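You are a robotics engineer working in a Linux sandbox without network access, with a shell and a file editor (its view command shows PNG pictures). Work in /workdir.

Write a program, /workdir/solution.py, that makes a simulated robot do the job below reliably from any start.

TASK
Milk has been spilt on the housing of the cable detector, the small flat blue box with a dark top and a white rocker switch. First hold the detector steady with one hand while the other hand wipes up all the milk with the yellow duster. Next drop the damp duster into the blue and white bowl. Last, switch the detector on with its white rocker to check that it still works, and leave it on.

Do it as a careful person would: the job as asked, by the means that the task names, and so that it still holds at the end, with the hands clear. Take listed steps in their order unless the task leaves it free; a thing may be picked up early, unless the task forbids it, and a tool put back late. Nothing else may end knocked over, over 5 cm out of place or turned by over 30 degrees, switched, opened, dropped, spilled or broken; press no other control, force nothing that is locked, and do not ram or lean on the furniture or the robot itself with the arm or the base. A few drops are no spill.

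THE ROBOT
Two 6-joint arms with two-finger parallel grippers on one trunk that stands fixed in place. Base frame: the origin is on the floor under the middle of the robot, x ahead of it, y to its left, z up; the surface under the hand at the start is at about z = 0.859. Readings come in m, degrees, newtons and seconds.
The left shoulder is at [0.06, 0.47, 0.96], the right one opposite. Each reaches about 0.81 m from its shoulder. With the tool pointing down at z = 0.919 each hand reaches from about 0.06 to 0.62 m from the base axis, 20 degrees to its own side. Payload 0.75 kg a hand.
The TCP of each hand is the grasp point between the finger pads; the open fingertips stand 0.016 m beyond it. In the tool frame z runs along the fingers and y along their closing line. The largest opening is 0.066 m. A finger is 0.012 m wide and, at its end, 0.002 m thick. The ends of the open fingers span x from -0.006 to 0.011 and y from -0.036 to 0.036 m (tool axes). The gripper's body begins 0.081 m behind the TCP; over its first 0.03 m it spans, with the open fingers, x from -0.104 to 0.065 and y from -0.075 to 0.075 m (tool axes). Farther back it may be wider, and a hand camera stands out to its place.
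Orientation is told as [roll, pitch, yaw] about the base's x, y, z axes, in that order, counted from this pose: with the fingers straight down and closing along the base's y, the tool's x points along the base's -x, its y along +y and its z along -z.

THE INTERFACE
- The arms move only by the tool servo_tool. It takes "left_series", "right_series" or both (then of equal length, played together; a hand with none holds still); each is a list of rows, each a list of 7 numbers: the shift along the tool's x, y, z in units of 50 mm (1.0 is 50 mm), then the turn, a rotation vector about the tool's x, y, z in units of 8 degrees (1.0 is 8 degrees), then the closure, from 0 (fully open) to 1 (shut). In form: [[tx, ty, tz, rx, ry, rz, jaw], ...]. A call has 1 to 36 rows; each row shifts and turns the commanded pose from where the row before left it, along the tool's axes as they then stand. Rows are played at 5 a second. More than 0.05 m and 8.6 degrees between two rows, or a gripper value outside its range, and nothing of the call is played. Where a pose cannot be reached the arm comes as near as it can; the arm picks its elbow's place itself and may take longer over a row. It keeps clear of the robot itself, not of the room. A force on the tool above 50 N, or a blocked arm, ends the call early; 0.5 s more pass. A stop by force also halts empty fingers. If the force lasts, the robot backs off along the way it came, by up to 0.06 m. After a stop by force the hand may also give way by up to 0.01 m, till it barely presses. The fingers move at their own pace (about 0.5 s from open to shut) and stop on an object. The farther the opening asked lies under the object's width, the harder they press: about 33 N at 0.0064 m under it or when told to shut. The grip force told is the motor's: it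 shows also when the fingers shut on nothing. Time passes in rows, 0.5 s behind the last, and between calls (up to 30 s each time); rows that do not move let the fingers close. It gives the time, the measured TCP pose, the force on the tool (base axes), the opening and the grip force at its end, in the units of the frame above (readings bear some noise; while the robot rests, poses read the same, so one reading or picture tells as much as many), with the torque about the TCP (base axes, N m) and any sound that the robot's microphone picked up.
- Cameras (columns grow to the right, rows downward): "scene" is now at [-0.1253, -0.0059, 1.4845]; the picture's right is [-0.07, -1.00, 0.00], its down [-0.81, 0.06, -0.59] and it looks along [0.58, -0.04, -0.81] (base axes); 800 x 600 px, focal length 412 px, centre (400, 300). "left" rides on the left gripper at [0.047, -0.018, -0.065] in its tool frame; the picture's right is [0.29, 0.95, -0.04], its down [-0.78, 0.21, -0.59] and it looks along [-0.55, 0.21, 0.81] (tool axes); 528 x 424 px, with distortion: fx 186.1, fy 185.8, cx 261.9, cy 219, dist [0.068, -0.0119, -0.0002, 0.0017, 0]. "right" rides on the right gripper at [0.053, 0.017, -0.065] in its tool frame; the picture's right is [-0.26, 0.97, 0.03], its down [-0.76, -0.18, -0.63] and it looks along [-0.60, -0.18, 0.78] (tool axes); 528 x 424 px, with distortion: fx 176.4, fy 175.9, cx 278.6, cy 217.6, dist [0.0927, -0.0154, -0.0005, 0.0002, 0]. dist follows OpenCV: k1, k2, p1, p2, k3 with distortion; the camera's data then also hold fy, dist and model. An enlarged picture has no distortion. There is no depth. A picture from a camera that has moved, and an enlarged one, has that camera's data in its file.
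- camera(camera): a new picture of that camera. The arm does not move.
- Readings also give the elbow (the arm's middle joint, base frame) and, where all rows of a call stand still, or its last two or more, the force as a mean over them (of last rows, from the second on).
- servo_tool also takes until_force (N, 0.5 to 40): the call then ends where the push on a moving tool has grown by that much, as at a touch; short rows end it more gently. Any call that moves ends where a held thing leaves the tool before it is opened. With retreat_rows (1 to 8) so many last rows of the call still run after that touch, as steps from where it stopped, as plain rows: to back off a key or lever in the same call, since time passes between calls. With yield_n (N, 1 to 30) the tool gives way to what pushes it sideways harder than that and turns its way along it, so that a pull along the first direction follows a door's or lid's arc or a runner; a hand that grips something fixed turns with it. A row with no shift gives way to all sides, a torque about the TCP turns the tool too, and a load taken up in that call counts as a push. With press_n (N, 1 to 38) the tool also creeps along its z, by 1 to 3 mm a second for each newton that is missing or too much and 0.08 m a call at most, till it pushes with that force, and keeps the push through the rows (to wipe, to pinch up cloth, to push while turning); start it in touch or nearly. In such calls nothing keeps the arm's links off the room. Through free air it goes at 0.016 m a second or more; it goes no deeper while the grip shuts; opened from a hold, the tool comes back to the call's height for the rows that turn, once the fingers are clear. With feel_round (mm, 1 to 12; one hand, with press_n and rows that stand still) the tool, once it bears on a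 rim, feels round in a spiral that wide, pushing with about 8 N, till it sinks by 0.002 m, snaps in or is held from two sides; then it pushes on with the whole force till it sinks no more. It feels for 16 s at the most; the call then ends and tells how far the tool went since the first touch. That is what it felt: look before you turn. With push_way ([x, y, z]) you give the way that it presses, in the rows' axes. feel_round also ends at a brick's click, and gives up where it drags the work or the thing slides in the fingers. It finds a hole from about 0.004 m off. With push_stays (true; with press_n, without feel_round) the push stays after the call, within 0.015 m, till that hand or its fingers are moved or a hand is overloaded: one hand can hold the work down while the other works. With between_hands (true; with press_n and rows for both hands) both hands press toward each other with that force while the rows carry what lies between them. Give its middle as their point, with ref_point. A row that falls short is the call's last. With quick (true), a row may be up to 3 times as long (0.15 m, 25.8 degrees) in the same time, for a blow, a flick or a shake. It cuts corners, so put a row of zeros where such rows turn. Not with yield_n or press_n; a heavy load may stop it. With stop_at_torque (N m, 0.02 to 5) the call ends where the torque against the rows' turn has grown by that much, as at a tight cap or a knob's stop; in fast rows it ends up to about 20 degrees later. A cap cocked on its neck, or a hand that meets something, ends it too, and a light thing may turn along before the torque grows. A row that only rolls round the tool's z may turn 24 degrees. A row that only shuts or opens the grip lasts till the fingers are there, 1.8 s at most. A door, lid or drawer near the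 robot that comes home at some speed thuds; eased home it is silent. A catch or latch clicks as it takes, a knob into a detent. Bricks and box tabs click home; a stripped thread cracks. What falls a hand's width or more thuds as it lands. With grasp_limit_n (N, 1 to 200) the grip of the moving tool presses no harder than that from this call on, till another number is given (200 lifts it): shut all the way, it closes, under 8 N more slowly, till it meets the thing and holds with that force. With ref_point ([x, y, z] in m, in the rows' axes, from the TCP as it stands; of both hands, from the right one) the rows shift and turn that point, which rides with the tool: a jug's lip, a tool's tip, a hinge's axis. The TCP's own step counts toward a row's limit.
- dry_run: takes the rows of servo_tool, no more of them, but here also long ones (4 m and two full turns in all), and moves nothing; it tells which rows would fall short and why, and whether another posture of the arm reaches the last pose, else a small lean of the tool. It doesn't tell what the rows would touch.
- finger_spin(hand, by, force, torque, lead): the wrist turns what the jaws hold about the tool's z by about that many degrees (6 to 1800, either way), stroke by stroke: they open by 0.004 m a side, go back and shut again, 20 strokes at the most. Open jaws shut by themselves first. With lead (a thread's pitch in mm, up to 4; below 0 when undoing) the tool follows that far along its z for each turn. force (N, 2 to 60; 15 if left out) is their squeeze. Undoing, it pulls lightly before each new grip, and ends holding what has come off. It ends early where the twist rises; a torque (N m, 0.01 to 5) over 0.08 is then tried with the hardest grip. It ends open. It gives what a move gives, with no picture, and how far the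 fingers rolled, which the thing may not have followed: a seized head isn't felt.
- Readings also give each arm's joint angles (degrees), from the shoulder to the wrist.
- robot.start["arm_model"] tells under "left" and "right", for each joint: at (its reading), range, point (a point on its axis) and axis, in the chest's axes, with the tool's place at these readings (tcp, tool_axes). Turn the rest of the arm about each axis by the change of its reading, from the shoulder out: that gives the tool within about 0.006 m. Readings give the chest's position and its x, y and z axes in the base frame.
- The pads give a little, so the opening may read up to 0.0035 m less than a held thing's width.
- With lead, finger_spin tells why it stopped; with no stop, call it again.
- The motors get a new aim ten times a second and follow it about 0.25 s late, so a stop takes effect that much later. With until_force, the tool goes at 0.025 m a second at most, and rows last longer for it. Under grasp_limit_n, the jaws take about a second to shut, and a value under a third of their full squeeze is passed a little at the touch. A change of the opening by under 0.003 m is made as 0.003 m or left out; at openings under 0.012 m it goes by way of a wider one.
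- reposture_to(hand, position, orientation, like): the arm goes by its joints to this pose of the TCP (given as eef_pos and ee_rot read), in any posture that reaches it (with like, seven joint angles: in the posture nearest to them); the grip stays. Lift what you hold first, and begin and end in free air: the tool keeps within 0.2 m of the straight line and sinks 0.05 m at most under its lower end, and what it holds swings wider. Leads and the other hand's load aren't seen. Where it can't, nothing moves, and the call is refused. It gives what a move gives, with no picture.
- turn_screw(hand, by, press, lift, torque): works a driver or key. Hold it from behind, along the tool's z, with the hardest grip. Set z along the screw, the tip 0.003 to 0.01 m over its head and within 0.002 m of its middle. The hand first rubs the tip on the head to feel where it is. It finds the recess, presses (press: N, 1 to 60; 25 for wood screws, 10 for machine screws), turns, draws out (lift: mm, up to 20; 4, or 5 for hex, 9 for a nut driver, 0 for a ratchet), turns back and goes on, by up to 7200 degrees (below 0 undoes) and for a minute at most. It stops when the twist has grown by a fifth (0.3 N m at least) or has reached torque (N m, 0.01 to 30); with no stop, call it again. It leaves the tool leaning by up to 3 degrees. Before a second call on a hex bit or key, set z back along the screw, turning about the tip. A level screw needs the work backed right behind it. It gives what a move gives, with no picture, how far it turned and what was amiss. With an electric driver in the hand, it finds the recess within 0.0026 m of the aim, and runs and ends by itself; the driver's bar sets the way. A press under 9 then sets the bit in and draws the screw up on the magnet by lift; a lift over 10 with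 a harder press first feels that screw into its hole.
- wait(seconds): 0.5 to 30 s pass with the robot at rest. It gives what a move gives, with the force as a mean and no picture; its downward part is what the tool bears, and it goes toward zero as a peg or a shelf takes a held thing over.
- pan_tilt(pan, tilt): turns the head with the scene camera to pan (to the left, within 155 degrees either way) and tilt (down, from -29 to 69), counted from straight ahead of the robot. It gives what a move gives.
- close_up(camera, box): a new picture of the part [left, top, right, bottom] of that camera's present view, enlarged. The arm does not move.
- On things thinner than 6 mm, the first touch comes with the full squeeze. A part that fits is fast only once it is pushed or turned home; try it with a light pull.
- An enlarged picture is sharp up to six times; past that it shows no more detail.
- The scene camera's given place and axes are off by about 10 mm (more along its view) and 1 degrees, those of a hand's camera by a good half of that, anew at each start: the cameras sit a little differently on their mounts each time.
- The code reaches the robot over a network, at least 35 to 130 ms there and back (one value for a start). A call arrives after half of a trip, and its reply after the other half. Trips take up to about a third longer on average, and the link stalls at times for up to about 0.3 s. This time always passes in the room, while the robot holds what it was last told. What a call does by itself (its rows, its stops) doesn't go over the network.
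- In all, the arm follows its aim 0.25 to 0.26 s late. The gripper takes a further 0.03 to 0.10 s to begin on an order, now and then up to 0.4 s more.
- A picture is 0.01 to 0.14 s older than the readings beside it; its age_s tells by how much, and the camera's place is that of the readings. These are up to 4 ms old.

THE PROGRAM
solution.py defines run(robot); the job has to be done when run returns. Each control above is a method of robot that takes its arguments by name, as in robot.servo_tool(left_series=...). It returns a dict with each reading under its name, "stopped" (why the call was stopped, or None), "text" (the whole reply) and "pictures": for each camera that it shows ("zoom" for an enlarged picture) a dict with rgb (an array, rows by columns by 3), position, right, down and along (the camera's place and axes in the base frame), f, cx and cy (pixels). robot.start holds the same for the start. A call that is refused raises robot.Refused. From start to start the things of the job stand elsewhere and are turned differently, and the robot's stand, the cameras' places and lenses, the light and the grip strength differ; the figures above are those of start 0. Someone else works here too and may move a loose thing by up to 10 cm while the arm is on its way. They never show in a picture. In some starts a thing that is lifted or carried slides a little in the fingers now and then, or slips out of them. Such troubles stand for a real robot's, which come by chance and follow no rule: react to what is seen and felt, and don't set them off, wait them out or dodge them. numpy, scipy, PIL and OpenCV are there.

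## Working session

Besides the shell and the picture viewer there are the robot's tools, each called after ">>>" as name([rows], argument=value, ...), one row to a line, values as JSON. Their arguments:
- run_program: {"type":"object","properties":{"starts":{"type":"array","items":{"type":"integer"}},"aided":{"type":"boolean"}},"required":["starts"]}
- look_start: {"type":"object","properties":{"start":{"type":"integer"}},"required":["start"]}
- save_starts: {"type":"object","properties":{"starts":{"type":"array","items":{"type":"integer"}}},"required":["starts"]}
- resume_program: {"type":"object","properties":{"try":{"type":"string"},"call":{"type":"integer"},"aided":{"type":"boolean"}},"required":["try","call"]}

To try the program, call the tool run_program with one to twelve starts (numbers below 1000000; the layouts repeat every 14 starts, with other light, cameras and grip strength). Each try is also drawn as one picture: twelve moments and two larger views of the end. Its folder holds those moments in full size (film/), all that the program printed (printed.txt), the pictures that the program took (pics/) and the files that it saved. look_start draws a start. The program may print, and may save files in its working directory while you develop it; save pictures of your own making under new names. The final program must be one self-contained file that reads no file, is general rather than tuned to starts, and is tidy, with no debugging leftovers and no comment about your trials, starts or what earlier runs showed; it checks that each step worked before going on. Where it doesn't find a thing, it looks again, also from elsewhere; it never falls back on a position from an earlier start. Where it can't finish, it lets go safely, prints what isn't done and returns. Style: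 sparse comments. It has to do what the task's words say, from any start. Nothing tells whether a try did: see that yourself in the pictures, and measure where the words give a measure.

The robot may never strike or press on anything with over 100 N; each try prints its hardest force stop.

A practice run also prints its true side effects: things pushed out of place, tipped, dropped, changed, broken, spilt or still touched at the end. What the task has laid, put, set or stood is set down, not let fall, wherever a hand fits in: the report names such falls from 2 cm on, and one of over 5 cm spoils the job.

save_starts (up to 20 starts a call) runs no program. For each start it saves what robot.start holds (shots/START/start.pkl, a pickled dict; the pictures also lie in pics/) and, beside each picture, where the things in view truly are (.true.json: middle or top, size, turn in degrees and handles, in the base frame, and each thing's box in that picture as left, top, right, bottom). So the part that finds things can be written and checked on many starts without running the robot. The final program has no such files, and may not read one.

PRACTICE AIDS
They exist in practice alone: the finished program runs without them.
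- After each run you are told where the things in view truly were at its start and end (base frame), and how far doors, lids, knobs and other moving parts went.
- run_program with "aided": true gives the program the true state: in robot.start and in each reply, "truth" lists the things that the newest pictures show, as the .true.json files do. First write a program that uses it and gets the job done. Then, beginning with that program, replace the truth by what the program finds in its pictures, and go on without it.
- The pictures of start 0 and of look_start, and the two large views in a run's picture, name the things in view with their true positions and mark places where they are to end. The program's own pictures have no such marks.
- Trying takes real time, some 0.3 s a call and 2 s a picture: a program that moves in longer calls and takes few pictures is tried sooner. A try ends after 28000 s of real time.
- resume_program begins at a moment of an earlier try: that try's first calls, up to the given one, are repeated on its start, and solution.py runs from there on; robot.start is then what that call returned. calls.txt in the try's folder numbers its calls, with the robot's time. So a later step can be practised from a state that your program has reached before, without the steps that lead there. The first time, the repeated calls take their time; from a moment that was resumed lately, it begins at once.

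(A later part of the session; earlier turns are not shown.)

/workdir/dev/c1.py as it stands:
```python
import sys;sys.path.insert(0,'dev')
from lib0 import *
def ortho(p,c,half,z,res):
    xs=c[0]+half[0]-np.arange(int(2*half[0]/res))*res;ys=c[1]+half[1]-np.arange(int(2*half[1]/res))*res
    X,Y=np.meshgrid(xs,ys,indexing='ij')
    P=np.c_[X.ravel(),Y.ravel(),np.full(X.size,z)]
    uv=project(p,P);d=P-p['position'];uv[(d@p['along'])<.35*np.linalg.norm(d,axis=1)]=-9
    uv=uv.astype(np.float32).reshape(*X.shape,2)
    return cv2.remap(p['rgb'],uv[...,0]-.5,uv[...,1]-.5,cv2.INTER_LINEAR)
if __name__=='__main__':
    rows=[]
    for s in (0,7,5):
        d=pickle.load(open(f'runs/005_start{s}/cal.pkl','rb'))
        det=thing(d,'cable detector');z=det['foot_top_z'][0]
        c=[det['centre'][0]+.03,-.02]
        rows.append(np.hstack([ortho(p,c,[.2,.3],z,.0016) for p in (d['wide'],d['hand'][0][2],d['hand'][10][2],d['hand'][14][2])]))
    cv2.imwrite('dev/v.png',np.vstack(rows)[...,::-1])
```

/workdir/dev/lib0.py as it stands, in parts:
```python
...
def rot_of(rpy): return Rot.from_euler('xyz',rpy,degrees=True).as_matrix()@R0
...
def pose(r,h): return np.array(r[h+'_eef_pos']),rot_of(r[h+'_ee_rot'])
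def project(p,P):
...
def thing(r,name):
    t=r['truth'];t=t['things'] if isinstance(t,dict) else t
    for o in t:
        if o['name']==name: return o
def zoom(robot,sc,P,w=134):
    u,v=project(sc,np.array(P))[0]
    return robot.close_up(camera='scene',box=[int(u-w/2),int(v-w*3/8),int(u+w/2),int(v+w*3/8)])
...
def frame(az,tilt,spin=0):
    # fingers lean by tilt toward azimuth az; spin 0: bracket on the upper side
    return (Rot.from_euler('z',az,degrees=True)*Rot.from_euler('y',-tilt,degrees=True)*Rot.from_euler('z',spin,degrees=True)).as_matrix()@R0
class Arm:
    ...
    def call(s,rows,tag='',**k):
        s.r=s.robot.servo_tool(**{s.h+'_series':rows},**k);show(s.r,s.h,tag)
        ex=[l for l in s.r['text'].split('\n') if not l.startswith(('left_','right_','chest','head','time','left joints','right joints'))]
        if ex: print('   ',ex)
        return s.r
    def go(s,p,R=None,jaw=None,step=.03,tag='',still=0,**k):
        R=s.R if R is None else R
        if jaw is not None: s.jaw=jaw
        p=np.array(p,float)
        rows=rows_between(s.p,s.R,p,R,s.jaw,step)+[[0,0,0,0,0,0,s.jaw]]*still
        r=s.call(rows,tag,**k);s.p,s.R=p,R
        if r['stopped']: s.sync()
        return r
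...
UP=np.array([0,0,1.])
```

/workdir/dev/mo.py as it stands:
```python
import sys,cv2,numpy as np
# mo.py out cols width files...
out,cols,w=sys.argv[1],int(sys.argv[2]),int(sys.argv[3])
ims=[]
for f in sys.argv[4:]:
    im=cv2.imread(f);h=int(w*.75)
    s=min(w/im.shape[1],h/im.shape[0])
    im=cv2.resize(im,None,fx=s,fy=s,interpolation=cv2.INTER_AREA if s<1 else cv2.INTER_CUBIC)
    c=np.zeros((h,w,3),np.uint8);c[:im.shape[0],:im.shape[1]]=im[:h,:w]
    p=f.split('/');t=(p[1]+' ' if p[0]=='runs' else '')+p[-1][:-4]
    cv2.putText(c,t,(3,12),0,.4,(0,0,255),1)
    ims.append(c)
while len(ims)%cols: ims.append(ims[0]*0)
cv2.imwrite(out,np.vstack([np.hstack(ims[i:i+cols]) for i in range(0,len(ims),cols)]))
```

View /workdir/dev/v.png

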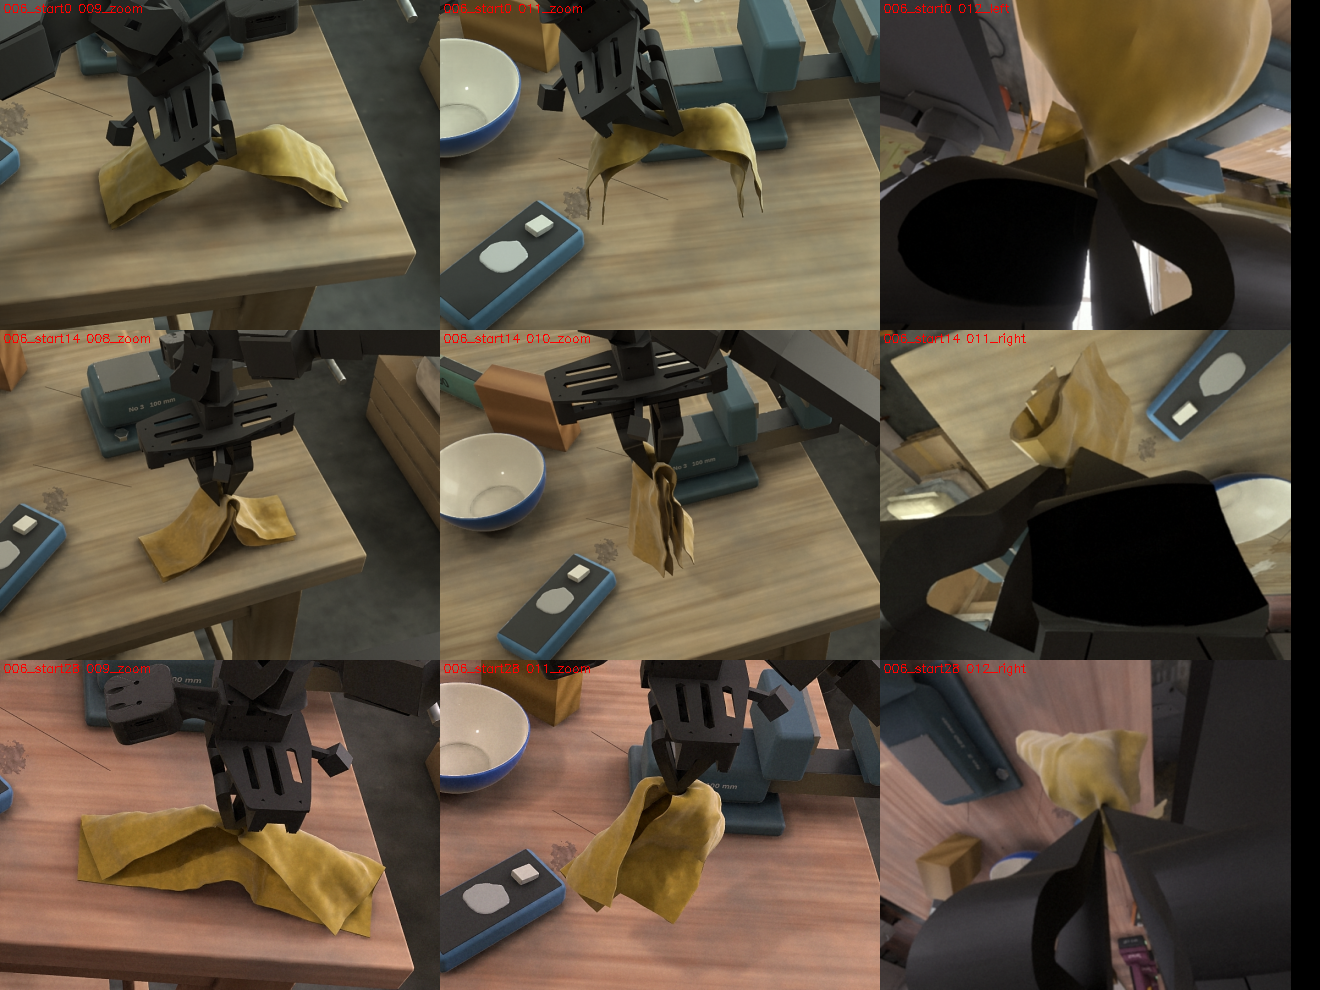

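```bash
cd /workdir && cat > dev/e4.py <<'E'
def run(robot):
    L,A=Arm(robot,'left'),Arm(robot,'right')
    r=robot.camera(camera='scene');sc=r['pictures']['scene']
    det=thing(r,'cable detector');c=np.array(det['centre'])+UP*.0155
    a=np.radians(det['yaw']);e=np.array([np.cos(a),np.sin(a),0]);f=np.array([-e[1],e[0],0])
    R=frame(55,32,80)
    tip=lambda p:p-R@np.array([0,0,.016])
    def look():
        A.go(tip(c+UP*.13+[-.0,-.13,0]),step=.02)
        r=zoom(robot,sc,c);d=thing(r,'cable detector');print(d['centre'],d['yaw'],[t['name'] for t in r['truth']])
    A.go(tip(c+UP*.13+f*.06),R)
    A.go(tip(c+UP*.05+f*.06),step=.015)
    A.go(tip(c+UP*.05-f*.04),step=.01,tag='drag')
    zoom(robot,sc,c+UP*.02,160)
    A.go(tip(c+UP*.11-f*.04),step=.01,tag='drag')
    look()
    A.go(tip(c+UP*.13+f*.06),R)
    A.go(tip(c+UP*.03+f*.06),step=.015)
    A.go(tip(c+UP*.01+f*.03),step=.01)
    A.go(tip(c+UP*.01-f*.04),step=.01,tag='drag2')
    zoom(robot,sc,c+UP*.02,160)
    A.go(tip(c+UP*.11-f*.04),step=.01)
    look()
    A.go(tip(c+UP*.13+f*.06),R)
    A.go(tip(c+UP*.03+f*.06),step=.015)
    A.go(tip(c+UP*.005+f*.015),step=.01)
    A.go(A.p-f*.035,step=.004,tag='press',press_n=4,push_way=[float(v) for v in R.T@-UP])
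    zoom(robot,sc,c+UP*.02,160)
    A.go(A.p+UP*.12,step=.01,tag='up')
    look()
E
cat dev/lib0.py dev/e4.py > solution.py
```

```text
(no output)
```

>>> resume_program(try="006_start14", call=10, aided=true)

```text
start 14: the program ran to its end; ended at 68 s after 24 calls; force stops 0; side effects: bench rag is still touched; picture: runs/007_start14/film.png
truly, at the start (base frame, m): yellow duster middle [0.359, -0.152, 0.86], its own corners [[0.333, -0.283, 0.86], [0.333, -0.283, 0.862], [0.318, -0.028, 0.862], [0.316, -0.026, 0.86]], 53% lying open; cable detector middle [0.364, 0.093, 0.874], turned 135.0 degrees; cereal bowl middle [0.566, 0.157, 0.891], turned 162.0 degrees; cable detector switch middle [0.396, 0.061, 0.893], turned to -12.0 degrees (shut -12.0, open 12.0); vice jaw middle [0.58, -0.282, 0.959], slid to 0.0 (shut 0.0, open 0.064); moisture meter middle [0.304, 0.455, 0.872], turned -98.0 degrees; moisture meter switch middle [0.31, 0.501, 0.889], turned to -12.0 degrees (shut -12.0, open 12.0)
truly, at the end (base frame, m): yellow duster middle [0.364, -0.032, 0.944], its own corners [[0.39, -0.048, 0.88], [0.394, -0.051, 0.89], [0.386, -0.053, 0.885], [0.387, -0.052, 0.882]], 7% lying open; cable detector middle [0.377, 0.107, 0.874], turned 134.0 degrees; cereal bowl middle [0.566, 0.157, 0.891], turned 162.0 degrees; cable detector switch middle [0.409, 0.075, 0.893], turned to -12.0 degrees (shut -12.0, open 12.0); moisture meter switch middle [0.31, 0.501, 0.889], turned to -12.0 degrees (shut -12.0, open 12.0); moisture meter middle [0.304, 0.455, 0.872], turned -98.0 degrees; pipe press middle [0.342, 0.701, 1.016], turned -172.0 degrees; pipe press battery middle [0.35, 0.7, 0.885], turned -172.0 degrees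; vice jaw middle [0.58, -0.282, 0.959], slid to 0.0 (shut 0.0, open 0.064); painted skirting length middle [0.554, 0.49, 0.87], turned -90.0 degrees; oak block middle [0.713, 0.092, 0.901], turned 56.0 degrees; brad nailer middle [0.321, 0.858, 1.025], turned -177.0 degrees; brad nailer battery middle [0.315, 0.858, 0.885], turned -177.0 degrees
truly, parts that move: cable detector switch turns from -12 (shut) to 12 (open) degrees: -12 at the start, -12 to -12 on the way, -12 at the end; vice jaw slides from 0 (shut) to 64 (open) mm: 0 at the start, 0 to 0 on the way, 0 at the end; moisture meter switch turns from -12 (shut) to 12 (open) degrees: -12 at the start, -12 to -12 on the way, -12 at the end; vice handle turns from 0 (shut) to 2880 (open) degrees: 0 at the start, 0 to 0 on the way, 0 at the end
drag r [0.3859, 0.1148, 0.9529] [-31.4, -5.1, 136.0] F [-17.0, -29.1, -6.4] w 0.0032 16.0 
drag r [0.3857, 0.1134, 1.0111] [-31.4, -5.1, 136.0] F [-6.1, -10.7, -2.4] w 0.0032 15.6 
[0.364, 0.093, 0.874] 135.0 ['yellow duster', 'cable detector', 'cereal bowl', 'cable detector switch', 'moisture meter switch', 'moisture meter', 'pipe press', 'pipe press battery', 'vice jaw', 'painted skirting length', 'oak block', 'brad nailer', 'brad nailer battery']
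drag2 r [0.385, 0.1144, 0.9137] [-31.5, -5.1, 136.3] F [-13.7, -27.2, -3.1] w 0.0032 15.3 
[0.364, 0.093, 0.874] 135.0 ['yellow duster', 'cable detector', 'cereal bowl', 'cable detector switch', 'moisture meter switch', 'moisture meter', 'pipe press', 'pipe press battery', 'vice jaw', 'painted skirting length', 'oak block', 'brad nailer', 'brad nailer battery']
press r [0.3691, 0.1023, 0.9091] [-33.8, -5.6, 136.8] F [-11.4, -19.1, 8.2] w 0.003 15.5 
up r [0.3694, 0.098, 0.9898] [-30.1, -4.6, 136.2] F [-7.6, -14.4, -8.5] w 0.003 15.4 
[0.377, 0.107, 0.874] 134.0 ['yellow duster', 'cable detector', 'cereal bowl', 'cable detector switch', 'moisture meter switch', 'moisture meter', 'pipe press', 'pipe press battery', 'vice jaw', 'painted skirting length', 'oak block', 'brad nailer', 'brad nailer battery']
```

```bash
cd /workdir && D=$(ls -d runs/*/ | tail -1); python3 dev/mo.py dev/v.png 3 440 $(ls ${D}pics/*zoom.png | tail -6)
```

```text
(no output)
```

View /workdir/dev/v.png

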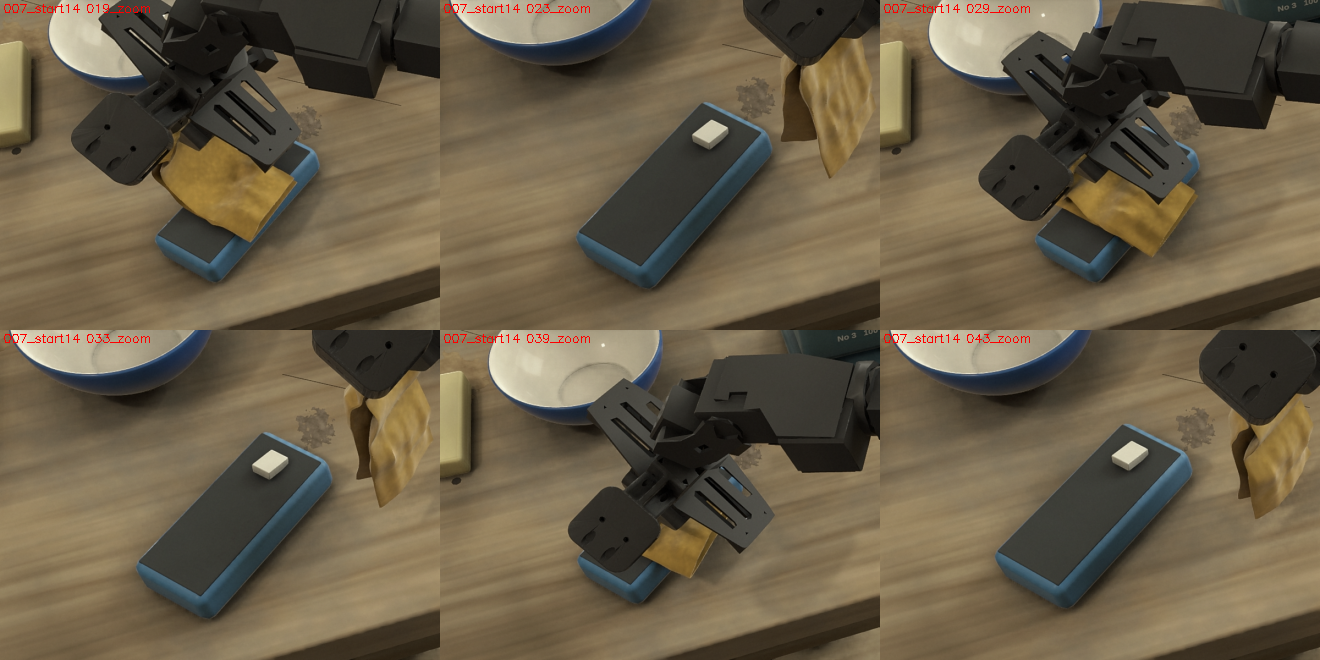

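```bash
cd /workdir && cat > dev/e2.py <<'E'
def pinch(robot,A,R,jaw,force,tipx,tag):
    r=robot.camera(camera='scene');sc=r['pictures']['scene']
    c=np.array(thing(r,'yellow duster')['centre'])
    g=c-R@np.array([tipx,0,.016])
    A.go(g+UP*.04,R,jaw=jaw)
    A.go(g,step=.01)
    way=[float(v) for v in R.T@-UP]
    r=A.call([[0,0,0,0,0,0,jaw]]*10+[[0,0,0,0,0,0,1]]*3,'shut',press_n=force,push_way=way);A.jaw=1
    A.p=A.p-UP*.02
    A.go(g+UP*.06,step=.015,tag='lift')
    A.p=pose(A.r,A.h)[0]
    r=zoom(robot,sc,c+UP*.04,200)
    d=thing(r,'yellow duster');print(tag,force,'moved',np.round(np.array(d['centre'])-c,3),d['top_z'])
    if d['top_z']>c[2]+.025:
        A.go(g+[0,.05,.16],step=.02,tag='up')
        zoom(robot,sc,A.p-UP*.05,220)
        return True
def run(robot):
    s=robot.start
    L,Rr=Arm(robot,'left'),Arm(robot,'right')
    f=8 if s['head pan, tilt'][0]==-4.1 else 18
    for roll in (9,-7,5,-3,1):
        if pinch(robot,Rr,Rot.from_euler('x',roll,degrees=True).as_matrix()@frame(4,0),0,f,0,roll):break
E
cat dev/lib0.py dev/e2.py > solution.py
```

```text
(no output)
```

>>> run_program(starts=[0,14], aided=true)

```text
start 0: the program ran to its end; ended at 42 s after 26 calls; force stops 0; side effects: bench rag is still touched; picture: runs/008_start0/film.png
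truly, at the start (base frame, m): yellow duster middle [0.359, -0.152, 0.86], its own corners [[0.333, -0.283, 0.86], [0.333, -0.282, 0.862], [0.318, -0.027, 0.862], [0.316, -0.025, 0.86]], 53% lying open; cable detector middle [0.364, 0.094, 0.874], turned 135.0 degrees; cereal bowl middle [0.566, 0.158, 0.891], turned 162.0 degrees; cable detector switch middle [0.396, 0.061, 0.893], turned to -12.0 degrees (shut -12.0, open 12.0); vice jaw middle [0.58, -0.282, 0.959], slid to 0.0 (shut 0.0, open 0.064); moisture meter middle [0.304, 0.455, 0.872], turned -98.0 degrees
truly, at the end (base frame, m): yellow duster middle [0.349, -0.095, 0.979], its own corners [[0.324, -0.091, 0.889], [0.315, -0.12, 0.897], [0.318, -0.074, 0.948], [0.319, -0.081, 0.941]], 11% lying open; cable detector middle [0.364, 0.094, 0.874], turned 135.0 degrees; cereal bowl middle [0.566, 0.158, 0.891], turned 162.0 degrees; cable detector switch middle [0.396, 0.061, 0.893], turned to -12.0 degrees (shut -12.0, open 12.0); vice jaw middle [0.58, -0.282, 0.959], slid to 0.0 (shut 0.0, open 0.064); vice handle middle [0.614, -0.36, 0.903], turned to 0.0 degrees (shut 0.0, open 2880.0); moisture meter middle [0.304, 0.455, 0.872], turned -98.0 degrees; oak block middle [0.713, 0.092, 0.901], turned 56.0 degrees
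truly, parts that move: cable detector switch turns from -12 (shut) to 12 (open) degrees: -12 at the start, -12 to -12 on the way, -12 at the end; vice jaw slides from 0 (shut) to 64 (open) mm: 0 at the start, 0 to 0 on the way, 0 at the end; vice handle turns from 0 (shut) to 2880 (open) degrees: 0 at the start, 0 to 0 on the way, 0 at the end
shut r [0.3617, -0.1496, 0.8764] [10.1, -1.4, 3.6] F [3.4, 3.5, 13.2] w 0.0 25.7 
lift r [0.356, -0.1543, 0.9313] [8.3, 0.7, 4.2] F [-1.2, -1.2, -9.7] w 0.0 24.9 
9 8 moved [-0.005  0.016  0.   ] 0.865
shut r [0.3589, -0.1285, 0.8766] [-5.6, -0.3, 3.9] F [0.3, 0.3, 13.5] w 0.0 25.7 
lift r [0.3545, -0.1348, 0.9276] [-8.0, 1.8, 3.9] F [-2.6, -1.8, -9.5] w 0.0 25.9 
-7 8 moved [ 0.001 -0.035  0.   ] 0.865
shut r [0.3607, -0.1679, 0.8763] [6.3, -1.4, 3.7] F [3.3, 2.3, 13.8] w 0.0 25.8 
lift r [0.3549, -0.1726, 0.9301] [4.4, 1.0, 3.8] F [-0.5, -1.2, -8.9] w 0.0 25.4 
5 8 moved [-0.005  0.027  0.   ] 0.865
shut r [0.355, -0.1364, 0.8767] [-1.4, -0.8, 4.2] F [2.5, 4.2, 13.2] w 0.0081 3.8 
lift r [0.3505, -0.1426, 0.9294] [-4.2, 1.6, 4.1] F [-2.5, -0.5, -8.3] w 0.0078 3.8 
-3 8 moved [-0.002 -0.018  0.019] 0.925
up r [0.3521, -0.0955, 1.0531] [-2.8, 0.0, 4.2] F [-14.3, -19.9, -10.6] w 0.0078 3.2

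start 14: the program ran to its end; ended at 43 s after 26 calls; force stops 0; side effects: bench rag is still touched; picture: runs/008_start14/film.png
truly, at the start (base frame, m): yellow duster middle [0.359, -0.152, 0.86], its own corners [[0.333, -0.283, 0.86], [0.333, -0.283, 0.862], [0.318, -0.028, 0.862], [0.316, -0.026, 0.86]], 53% lying open; cable detector middle [0.364, 0.093, 0.874], turned 135.0 degrees; cereal bowl middle [0.566, 0.157, 0.891], turned 162.0 degrees; cable detector switch middle [0.396, 0.061, 0.893], turned to -12.0 degrees (shut -12.0, open 12.0); vice jaw middle [0.58, -0.282, 0.959], slid to 0.0 (shut 0.0, open 0.064); moisture meter middle [0.304, 0.455, 0.872], turned -98.0 degrees; moisture meter switch middle [0.31, 0.501, 0.889], turned to -12.0 degrees (shut -12.0, open 12.0)
truly, at the end (base frame, m): yellow duster middle [0.343, -0.077, 0.995], its own corners [[0.303, -0.084, 0.921], [0.298, -0.104, 0.932], [0.315, -0.067, 0.947], [0.315, -0.068, 0.944]], 10% lying open; cable detector middle [0.364, 0.093, 0.874], turned 135.0 degrees; cereal bowl middle [0.566, 0.157, 0.891], turned 162.0 degrees; cable detector switch middle [0.396, 0.061, 0.893], turned to -12.0 degrees (shut -12.0, open 12.0); vice jaw middle [0.58, -0.282, 0.959], slid to 0.0 (shut 0.0, open 0.064); moisture meter middle [0.304, 0.455, 0.872], turned -98.0 degrees; moisture meter switch middle [0.31, 0.501, 0.889], turned to -12.0 degrees (shut -12.0, open 12.0); vice handle middle [0.614, -0.361, 0.903], turned to 0.0 degrees (shut 0.0, open 2880.0); oak block middle [0.713, 0.092, 0.901], turned 56.0 degrees
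truly, parts that move: cable detector switch turns from -12 (shut) to 12 (open) degrees: -12 at the start, -12 to -12 on the way, -12 at the end; vice jaw slides from 0 (shut) to 64 (open) mm: 0 at the start, 0 to 0 on the way, 0 at the end; moisture meter switch turns from -12 (shut) to 12 (open) degrees: -12 at the start, -12 to -12 on the way, -12 at the end; vice handle turns from 0 (shut) to 2880 (open) degrees: 0 at the start, 0 to 0 on the way, 0 at the end
shut r [0.364, -0.1494, 0.8763] [10.8, -2.1, 3.8] F [6.4, 1.9, 21.9] w 0.0 17.8 
lift r [0.3559, -0.156, 0.9241] [8.3, 0.8, 3.8] F [-0.8, -1.7, -9.4] w 0.0 17.1 
9 18 moved [-0.007  0.03   0.   ] 0.865
shut r [0.357, -0.1109, 0.8764] [-4.6, -1.0, 4.2] F [1.5, 3.5, 25.0] w 0.0 16.8 
lift r [0.3519, -0.1193, 0.9161] [-8.2, 1.9, 3.8] F [-2.1, -1.2, -8.2] w 0.0 16.8 
-7 18 moved [ 0.001 -0.033  0.   ] 0.865
shut r [0.3618, -0.1509, 0.8765] [6.9, -2.3, 3.8] F [4.9, 3.2, 25.8] w 0.0 17.7 
lift r [0.354, -0.1574, 0.9222] [4.1, 1.0, 4.1] F [-1.4, -0.1, -9.7] w 0.0 17.2 
5 18 moved [-0.005  0.029  0.   ] 0.865
shut r [0.3556, -0.1145, 0.8765] [-0.3, -1.9, 4.1] F [2.2, 2.6, 23.2] w 0.008 7.7 
lift r [0.3478, -0.1255, 0.9153] [-4.2, 1.7, 4.1] F [-1.9, -1.1, -9.7] w 0.0076 6.6 
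-3 18 moved [-0.005 -0.007  0.017] 0.927
up r [0.3504, -0.0751, 1.0532] [-2.8, 0.3, 4.2] F [-15.6, -20.9, -12.5] w 0.0076 6.7
```

```bash
cd /workdir; python3 dev/mo.py dev/v.png 4 360 $(for s in 0 14; do ls runs/008_start$s/pics/*zoom.png | tail -2; done)
```

```text
(no output)
```

View /workdir/dev/v.png

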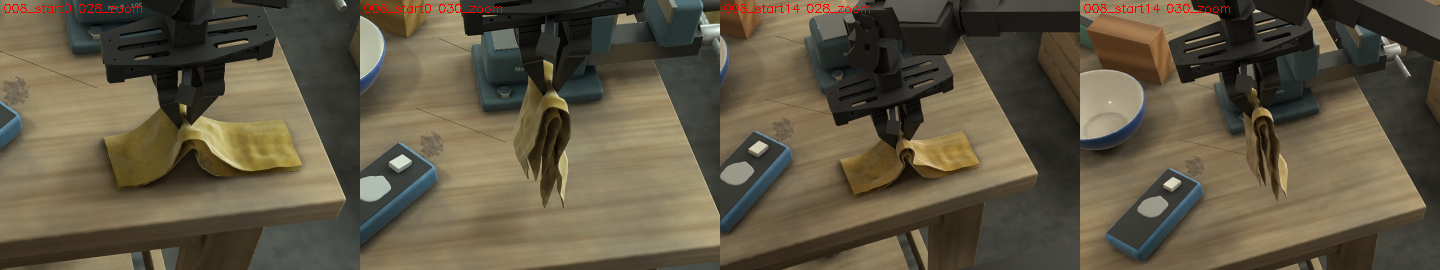

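>>> save_starts(starts=[20,21,22,23,24,25,26,27,28,29,30,31,32,33,34,35,36,37,38,39])

```text
shots/20: start.pkl, pics/000_scene.true.json, pics/000_right.true.json, pics/000_left.true.json
shots/21: start.pkl, pics/000_scene.true.json, pics/000_right.true.json, pics/000_left.true.json
shots/22: start.pkl, pics/000_scene.true.json, pics/000_right.true.json, pics/000_left.true.json
shots/23: start.pkl, pics/000_scene.true.json, pics/000_right.true.json, pics/000_left.true.json
shots/24: start.pkl, pics/000_scene.true.json, pics/000_right.true.json, pics/000_left.true.json
shots/25: start.pkl, pics/000_scene.true.json, pics/000_right.true.json, pics/000_left.true.json
shots/26: start.pkl, pics/000_scene.true.json, pics/000_right.true.json, pics/000_left.true.json
shots/27: start.pkl, pics/000_scene.true.json, pics/000_right.true.json, pics/000_left.true.json
shots/28: start.pkl, pics/000_scene.true.json, pics/000_right.true.json, pics/000_left.true.json
shots/29: start.pkl, pics/000_scene.true.json, pics/000_right.true.json, pics/000_left.true.json
shots/30: start.pkl, pics/000_scene.true.json, pics/000_right.true.json, pics/000_left.true.json
shots/31: start.pkl, pics/000_scene.true.json, pics/000_right.true.json, pics/000_left.true.json
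shots/32: start.pkl, pics/000_scene.true.json, pics/000_right.true.json, pics/000_left.true.json
shots/33: start.pkl, pics/000_scene.true.json, pics/000_right.true.json, pics/000_left.true.json
shots/34: start.pkl, pics/000_scene.true.json, pics/000_right.true.json, pics/000_left.true.json
shots/35: start.pkl, pics/000_scene.true.json, pics/000_right.true.json, pics/000_left.true.json
shots/36: start.pkl, pics/000_scene.true.json, pics/000_right.true.json, pics/000_left.true.json
shots/37: start.pkl, pics/000_scene.true.json, pics/000_right.true.json, pics/000_left.true.json
shots/38: start.pkl, pics/000_scene.true.json, pics/000_right.true.json, pics/000_left.true.json
shots/39: start.pkl, pics/000_scene.true.json, pics/000_right.true.json, pics/000_left.true.json
```

>>> save_starts(starts=[40,41,42,43,44,45,46,47,48,49,50,51,52,53,54,55,56,57,58,59])

```text
shots/40: start.pkl, pics/000_scene.true.json, pics/000_right.true.json, pics/000_left.true.json
shots/41: start.pkl, pics/000_scene.true.json, pics/000_right.true.json, pics/000_left.true.json
shots/42: start.pkl, pics/000_scene.true.json, pics/000_right.true.json, pics/000_left.true.json
shots/43: start.pkl, pics/000_scene.true.json, pics/000_right.true.json, pics/000_left.true.json
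shots/44: start.pkl, pics/000_scene.true.json, pics/000_right.true.json, pics/000_left.true.json
shots/45: start.pkl, pics/000_scene.true.json, pics/000_right.true.json, pics/000_left.true.json
shots/46: start.pkl, pics/000_scene.true.json, pics/000_right.true.json, pics/000_left.true.json
shots/47: start.pkl, pics/000_scene.true.json, pics/000_right.true.json, pics/000_left.true.json
shots/48: start.pkl, pics/000_scene.true.json, pics/000_right.true.json, pics/000_left.true.json
shots/49: start.pkl, pics/000_scene.true.json, pics/000_right.true.json, pics/000_left.true.json
shots/50: start.pkl, pics/000_scene.true.json, pics/000_right.true.json, pics/000_left.true.json
shots/51: start.pkl, pics/000_scene.true.json, pics/000_right.true.json, pics/000_left.true.json
shots/52: start.pkl, pics/000_scene.true.json, pics/000_right.true.json, pics/000_left.true.json
shots/53: start.pkl, pics/000_scene.true.json, pics/000_right.true.json, pics/000_left.true.json
shots/54: start.pkl, pics/000_scene.true.json, pics/000_right.true.json, pics/000_left.true.json
shots/55: start.pkl, pics/000_scene.true.json, pics/000_right.true.json, pics/000_left.true.json
shots/56: start.pkl, pics/000_scene.true.json, pics/000_right.true.json, pics/000_left.true.json
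shots/57: start.pkl, pics/000_scene.true.json, pics/000_right.true.json, pics/000_left.true.json
shots/58: start.pkl, pics/000_scene.true.json, pics/000_right.true.json, pics/000_left.true.json
shots/59: start.pkl, pics/000_scene.true.json, pics/000_right.true.json, pics/000_left.true.json
```

>>> save_starts(starts=[60,61,62,63,64,65,66,67,68,69,70,71,72,73,74,75,76,77,78,79])

```text
shots/60: start.pkl, pics/000_scene.true.json, pics/000_right.true.json, pics/000_left.true.json
shots/61: start.pkl, pics/000_scene.true.json, pics/000_right.true.json, pics/000_left.true.json
shots/62: start.pkl, pics/000_scene.true.json, pics/000_right.true.json, pics/000_left.true.json
shots/63: start.pkl, pics/000_scene.true.json, pics/000_right.true.json, pics/000_left.true.json
shots/64: start.pkl, pics/000_scene.true.json, pics/000_right.true.json, pics/000_left.true.json
shots/65: start.pkl, pics/000_scene.true.json, pics/000_right.true.json, pics/000_left.true.json
shots/66: start.pkl, pics/000_scene.true.json, pics/000_right.true.json, pics/000_left.true.json
shots/67: start.pkl, pics/000_scene.true.json, pics/000_right.true.json, pics/000_left.true.json
shots/68: start.pkl, pics/000_scene.true.json, pics/000_right.true.json, pics/000_left.true.json
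shots/69: start.pkl, pics/000_scene.true.json, pics/000_right.true.json, pics/000_left.true.json
shots/70: start.pkl, pics/000_scene.true.json, pics/000_right.true.json, pics/000_left.true.json
shots/71: start.pkl, pics/000_scene.true.json, pics/000_right.true.json, pics/000_left.true.json
shots/72: start.pkl, pics/000_scene.true.json, pics/000_right.true.json, pics/000_left.true.json
shots/73: start.pkl, pics/000_scene.true.json, pics/000_right.true.json, pics/000_left.true.json
shots/74: start.pkl, pics/000_scene.true.json, pics/000_right.true.json, pics/000_left.true.json
shots/75: start.pkl, pics/000_scene.true.json, pics/000_right.true.json, pics/000_left.true.json
shots/76: start.pkl, pics/000_scene.true.json, pics/000_right.true.json, pics/000_left.true.json
shots/77: start.pkl, pics/000_scene.true.json, pics/000_right.true.json, pics/000_left.true.json
shots/78: start.pkl, pics/000_scene.true.json, pics/000_right.true.json, pics/000_left.true.json
shots/79: start.pkl, pics/000_scene.true.json, pics/000_right.true.json, pics/000_left.true.json
```

```bash
cd /workdir && cat > dev/c4.py <<'E'
import sys,json;sys.path.insert(0,'dev')
from c1 import *
out=[]
for s in range(80):
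    d=pickle.load(open(f'shots/{s}/start.pkl','rb'));d['truth']=json.load(open(f'shots/{s}/pics/000_scene.true.json'))
    du=thing(d,'yellow duster');c=np.array(du['centre'])
    im=ortho(d['pictures']['scene'],c+[0,.08,0],[.1,.27],c[2],.002)
    g=np.log(im+4.);ch=np.dstack([g[...,0]-g[...,1],g[...,1]-g[...,2],g[...,1]])
    a=np.median(ch[44:56,140:210].reshape(-1,3),0);b=np.median(ch[2:16,110:210].reshape(-1,3),0)
    out.append((np.hypot(*((a-b)[:2]*[2,1])),s,a,b,im))
out.sort(key=lambda o:o[0])
np.set_printoptions(precision=2,suppress=True)
for o in out[:10]: print(round(o[0],2),o[1],o[2],o[3])
A=np.array([o[2] for o in out]);B=np.array([o[3] for o in out]);print(A.min(0),A.max(0),B.min(0),B.max(0),(A-B).min(0),(A-B).max(0))
cv2.imwrite('dev/v.png',cv2.resize(np.vstack([np.hstack([o[4] for o in out[i:i+4]]) for i in (0,4)])[...,::-1],None,fx=1.3,fy=1.3))
E
python3 dev/c4.py
```

```text
0.16 43 [0.26 0.49 4.5 ] [0.25 0.33 4.32]
0.26 13 [0.1  0.74 4.93] [0.06 0.49 4.93]
0.28 39 [0.23 0.67 4.74] [0.15 0.43 4.81]
0.3 10 [0.15 0.7  4.75] [0.09 0.43 4.8 ]
0.32 26 [0.24 0.63 4.61] [0.16 0.36 4.6 ]
0.32 7 [0.2  0.68 4.74] [0.13 0.39 4.88]
0.35 49 [0.21 0.67 4.72] [0.15 0.34 4.69]
0.35 62 [0.13 0.61 4.86] [0.1  0.26 4.82]
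0.37 77 [0.17 0.86 4.91] [0.13 0.5  4.94]
0.37 53 [0.16 0.75 4.91] [0.1  0.4  4.91]
[0.1  0.44 4.49] [0.3  1.   5.12] [0.   0.09 4.32] [0.33 0.5  5.04] [-0.09  0.16 -0.2 ] [0.15 0.79 0.35]
```

View /workdir/dev/v.png

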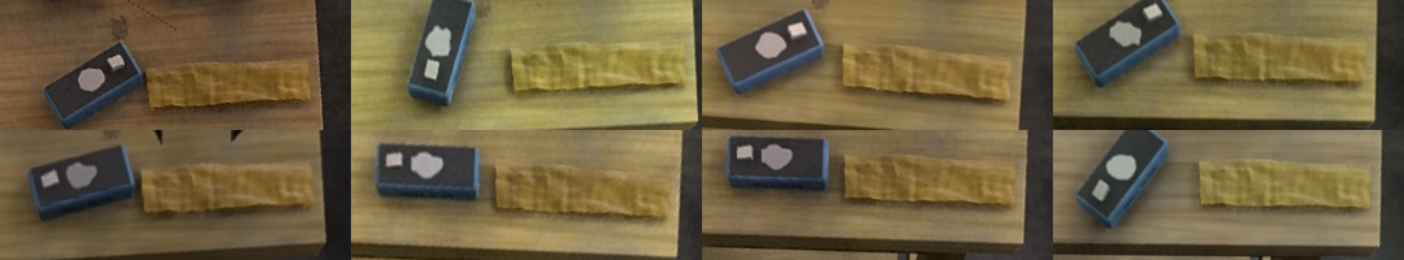

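```bash
cd /workdir && cat > dev/c5.py <<'E'
import sys,json;sys.path.insert(0,'dev')
from lib0 import *
ims=[]
for s in (0,7,5):
  d=pickle.load(open(f'runs/005_start{s}/cal.pkl','rb'))
  row=[]
  for h in('left','right'):
    L=[x for x in d['hand'] if x[0]==h]
    im=np.max([x[2]['rgb'] for x in L[:3]],0);_,r,p=L[0];t,R=pose(r,h)
    for sg in(-1,1):
        uv=project(p,t+np.array([[.011,sg*.034,.016],[-.006,sg*.034,.016],[.011,sg*.04,-.005]])@R.T)
        o=uv[0].astype(int)-30
        c=cv2.resize(im[o[1]:o[1]+60,o[0]:o[0]+60],None,fx=3,fy=3,interpolation=cv2.INTER_CUBIC)
        for q,col in zip(uv,((255,0,0),(0,255,0),(0,0,255))): cv2.circle(c,tuple(((q-o)*3).astype(int)),2,col,-1)
        row.append(c)
  ims.append(np.hstack(row))
A=np.vstack(ims)[...,::-1]
S=[(.002,0,.008,.009),(0,.008,-.015,.015),(0,-.008,-.015,.015),(0,.02,-.045,.024),(0,-.02,-.045,.024)]+[(.005,y,-.095,.032) for y in(-.055,-.02,.02,.055)]+[(.047,-.018,-.065,.018),(-.082,0,-.108,.034),(-.045,0,-.135,.022),(0,0,-.14,.038),(0,0,-.19,.042)]
p=json.load(open('runs/002_start0/pics/030_zoom.json'));p={k:np.array(v) for k,v in p.items()}
im=cv2.imread('runs/002_start0/pics/030_zoom.png');im=(255*(im/255.)**.6).astype(np.uint8);t=np.array([0.2598,0.1293,1.1375])+[.011,0,0];R=rot_of([-.7,.9,-92])
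for x,y,z,r in S:
    P=t+R@[x,y,z];cv2.circle(im,tuple(project(p,P)[0].astype(int)),int(p['f']*r/((P-p['position'])@p['along'])),(0,255,0),1)
cv2.imwrite('dev/v.png',np.hstack([A,im[:540,130:780]]))
E
python3 dev/c5.py
```

```text
(no output)
```

View /workdir/dev/v.png

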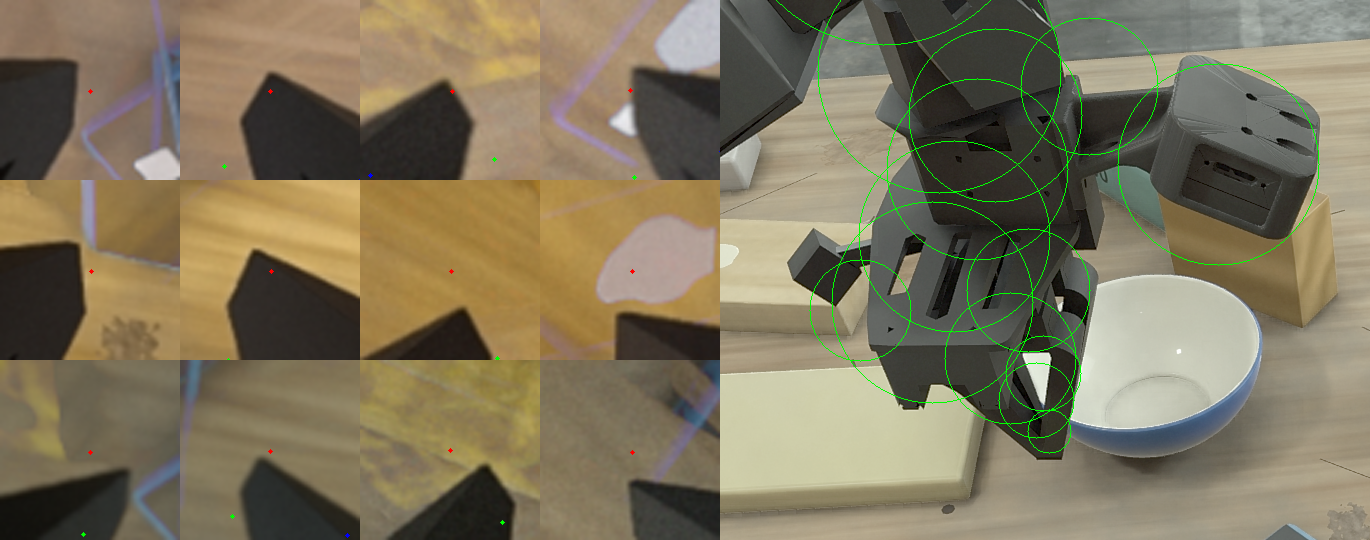

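```bash
cd /workdir && cat > dev/c6.py <<'E'
import sys,json;sys.path.insert(0,'dev')
from lib0 import *
from scipy import ndimage as ndi
from scipy.optimize import least_squares
def apex(g,uv,d):
    o=np.round(uv).astype(int)-40
    w=cv2.GaussianBlur(g[o[1]:o[1]+81,o[0]:o[0]+81],(0,0),.8)
    lo=np.percentile(w,8);hi=np.percentile(w,75)
    if hi<lo+30:return
    lab,n=ndi.label(ndi.binary_opening(w<lo+.42*(hi-lo)))
    m=lab==1+np.argmax(np.bincount(lab.ravel())[1:])
    P=np.argwhere(m)[:,::-1];s=P@d
    a=P[s>s.max()-1].mean(0)
    fr=[(np.linalg.norm(P-a,axis=1)<r).sum()/(np.pi*r*r) for r in(8,16)]
    if abs(a-40).max()>28 or not all(.18<f<.45 for f in fr):return
    return a+o+.5+d
R_={'left':[],'right':[]}
for s in range(80):
    r=pickle.load(open(f'shots/{s}/start.pkl','rb'))
    for h in R_:
        p=r['pictures'][h];t,R=pose(r,h)
        T=t+np.array([[.011,-.034,.016],[.011,.034,.016]])@R.T
        uv=project(p,T);D=project(p,T+np.array([[1,1,0],[1,-1,0]])@R.T*.001)-uv
        g=p['rgb'].max(2).astype(np.float32)
        A=[apex(g,u,d/np.linalg.norm(d)) for u,d in zip(uv,D)]
        if any(a is None for a in A):continue
        f=least_squares(lambda x:(project(p,T+R@x)-A).ravel(),np.zeros(3))
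        if abs(f.fun).max()<2.5:R_[h].append(f.x*1000)
np.set_printoptions(precision=2,suppress=True)
for h,v in R_.items():print(h,len(v),np.mean(v,0),np.median(v,0),np.std(v,0))
C=[]
for s in range(80):
    r=pickle.load(open(f'shots/{s}/start.pkl','rb'));c=[]
    for h in R_:
        p=r['pictures'][h];t,R=pose(r,h);c+=[*(R.T@(p['position']-t)*1000),*(R.T@p['along']),p['f'],*(t*100),r[h+'_ee_rot'][2]]
    C.append(c+[r['pictures']['scene']['f'],*r['pictures']['scene']['position']])
np.set_printoptions(linewidth=250);print(np.min(C,0));print(np.max(C,0))
E
python3 dev/c6.py
```

```text
left 33 [-6.04  1.54  5.15] [-6.18  2.15  3.97] [5.57 4.1  8.1 ]
right 16 [-3.83 -1.85  2.25] [-5.5  -0.5   2.22] [4.69 4.47 5.55]
[ 42.92 -20.71 -67.67  -0.66   0.07   0.75 153.4   25.5   10.66 111.42  -0.2   42.53   6.5  -68.76  -0.65  -0.23   0.75 156.8   26.31 -47.05 111.24  -0.3  298.5   -0.14  -0.02   1.47]
[ 57.45  -5.87 -61.22  -0.51   0.23   0.85 230.9   34.93  31.39 116.48   0.1   58.36  20.58 -62.23  -0.5   -0.07   0.85 229.7   30.05  -4.07 115.83   0.2  414.6   -0.11   0.03   1.52]
```

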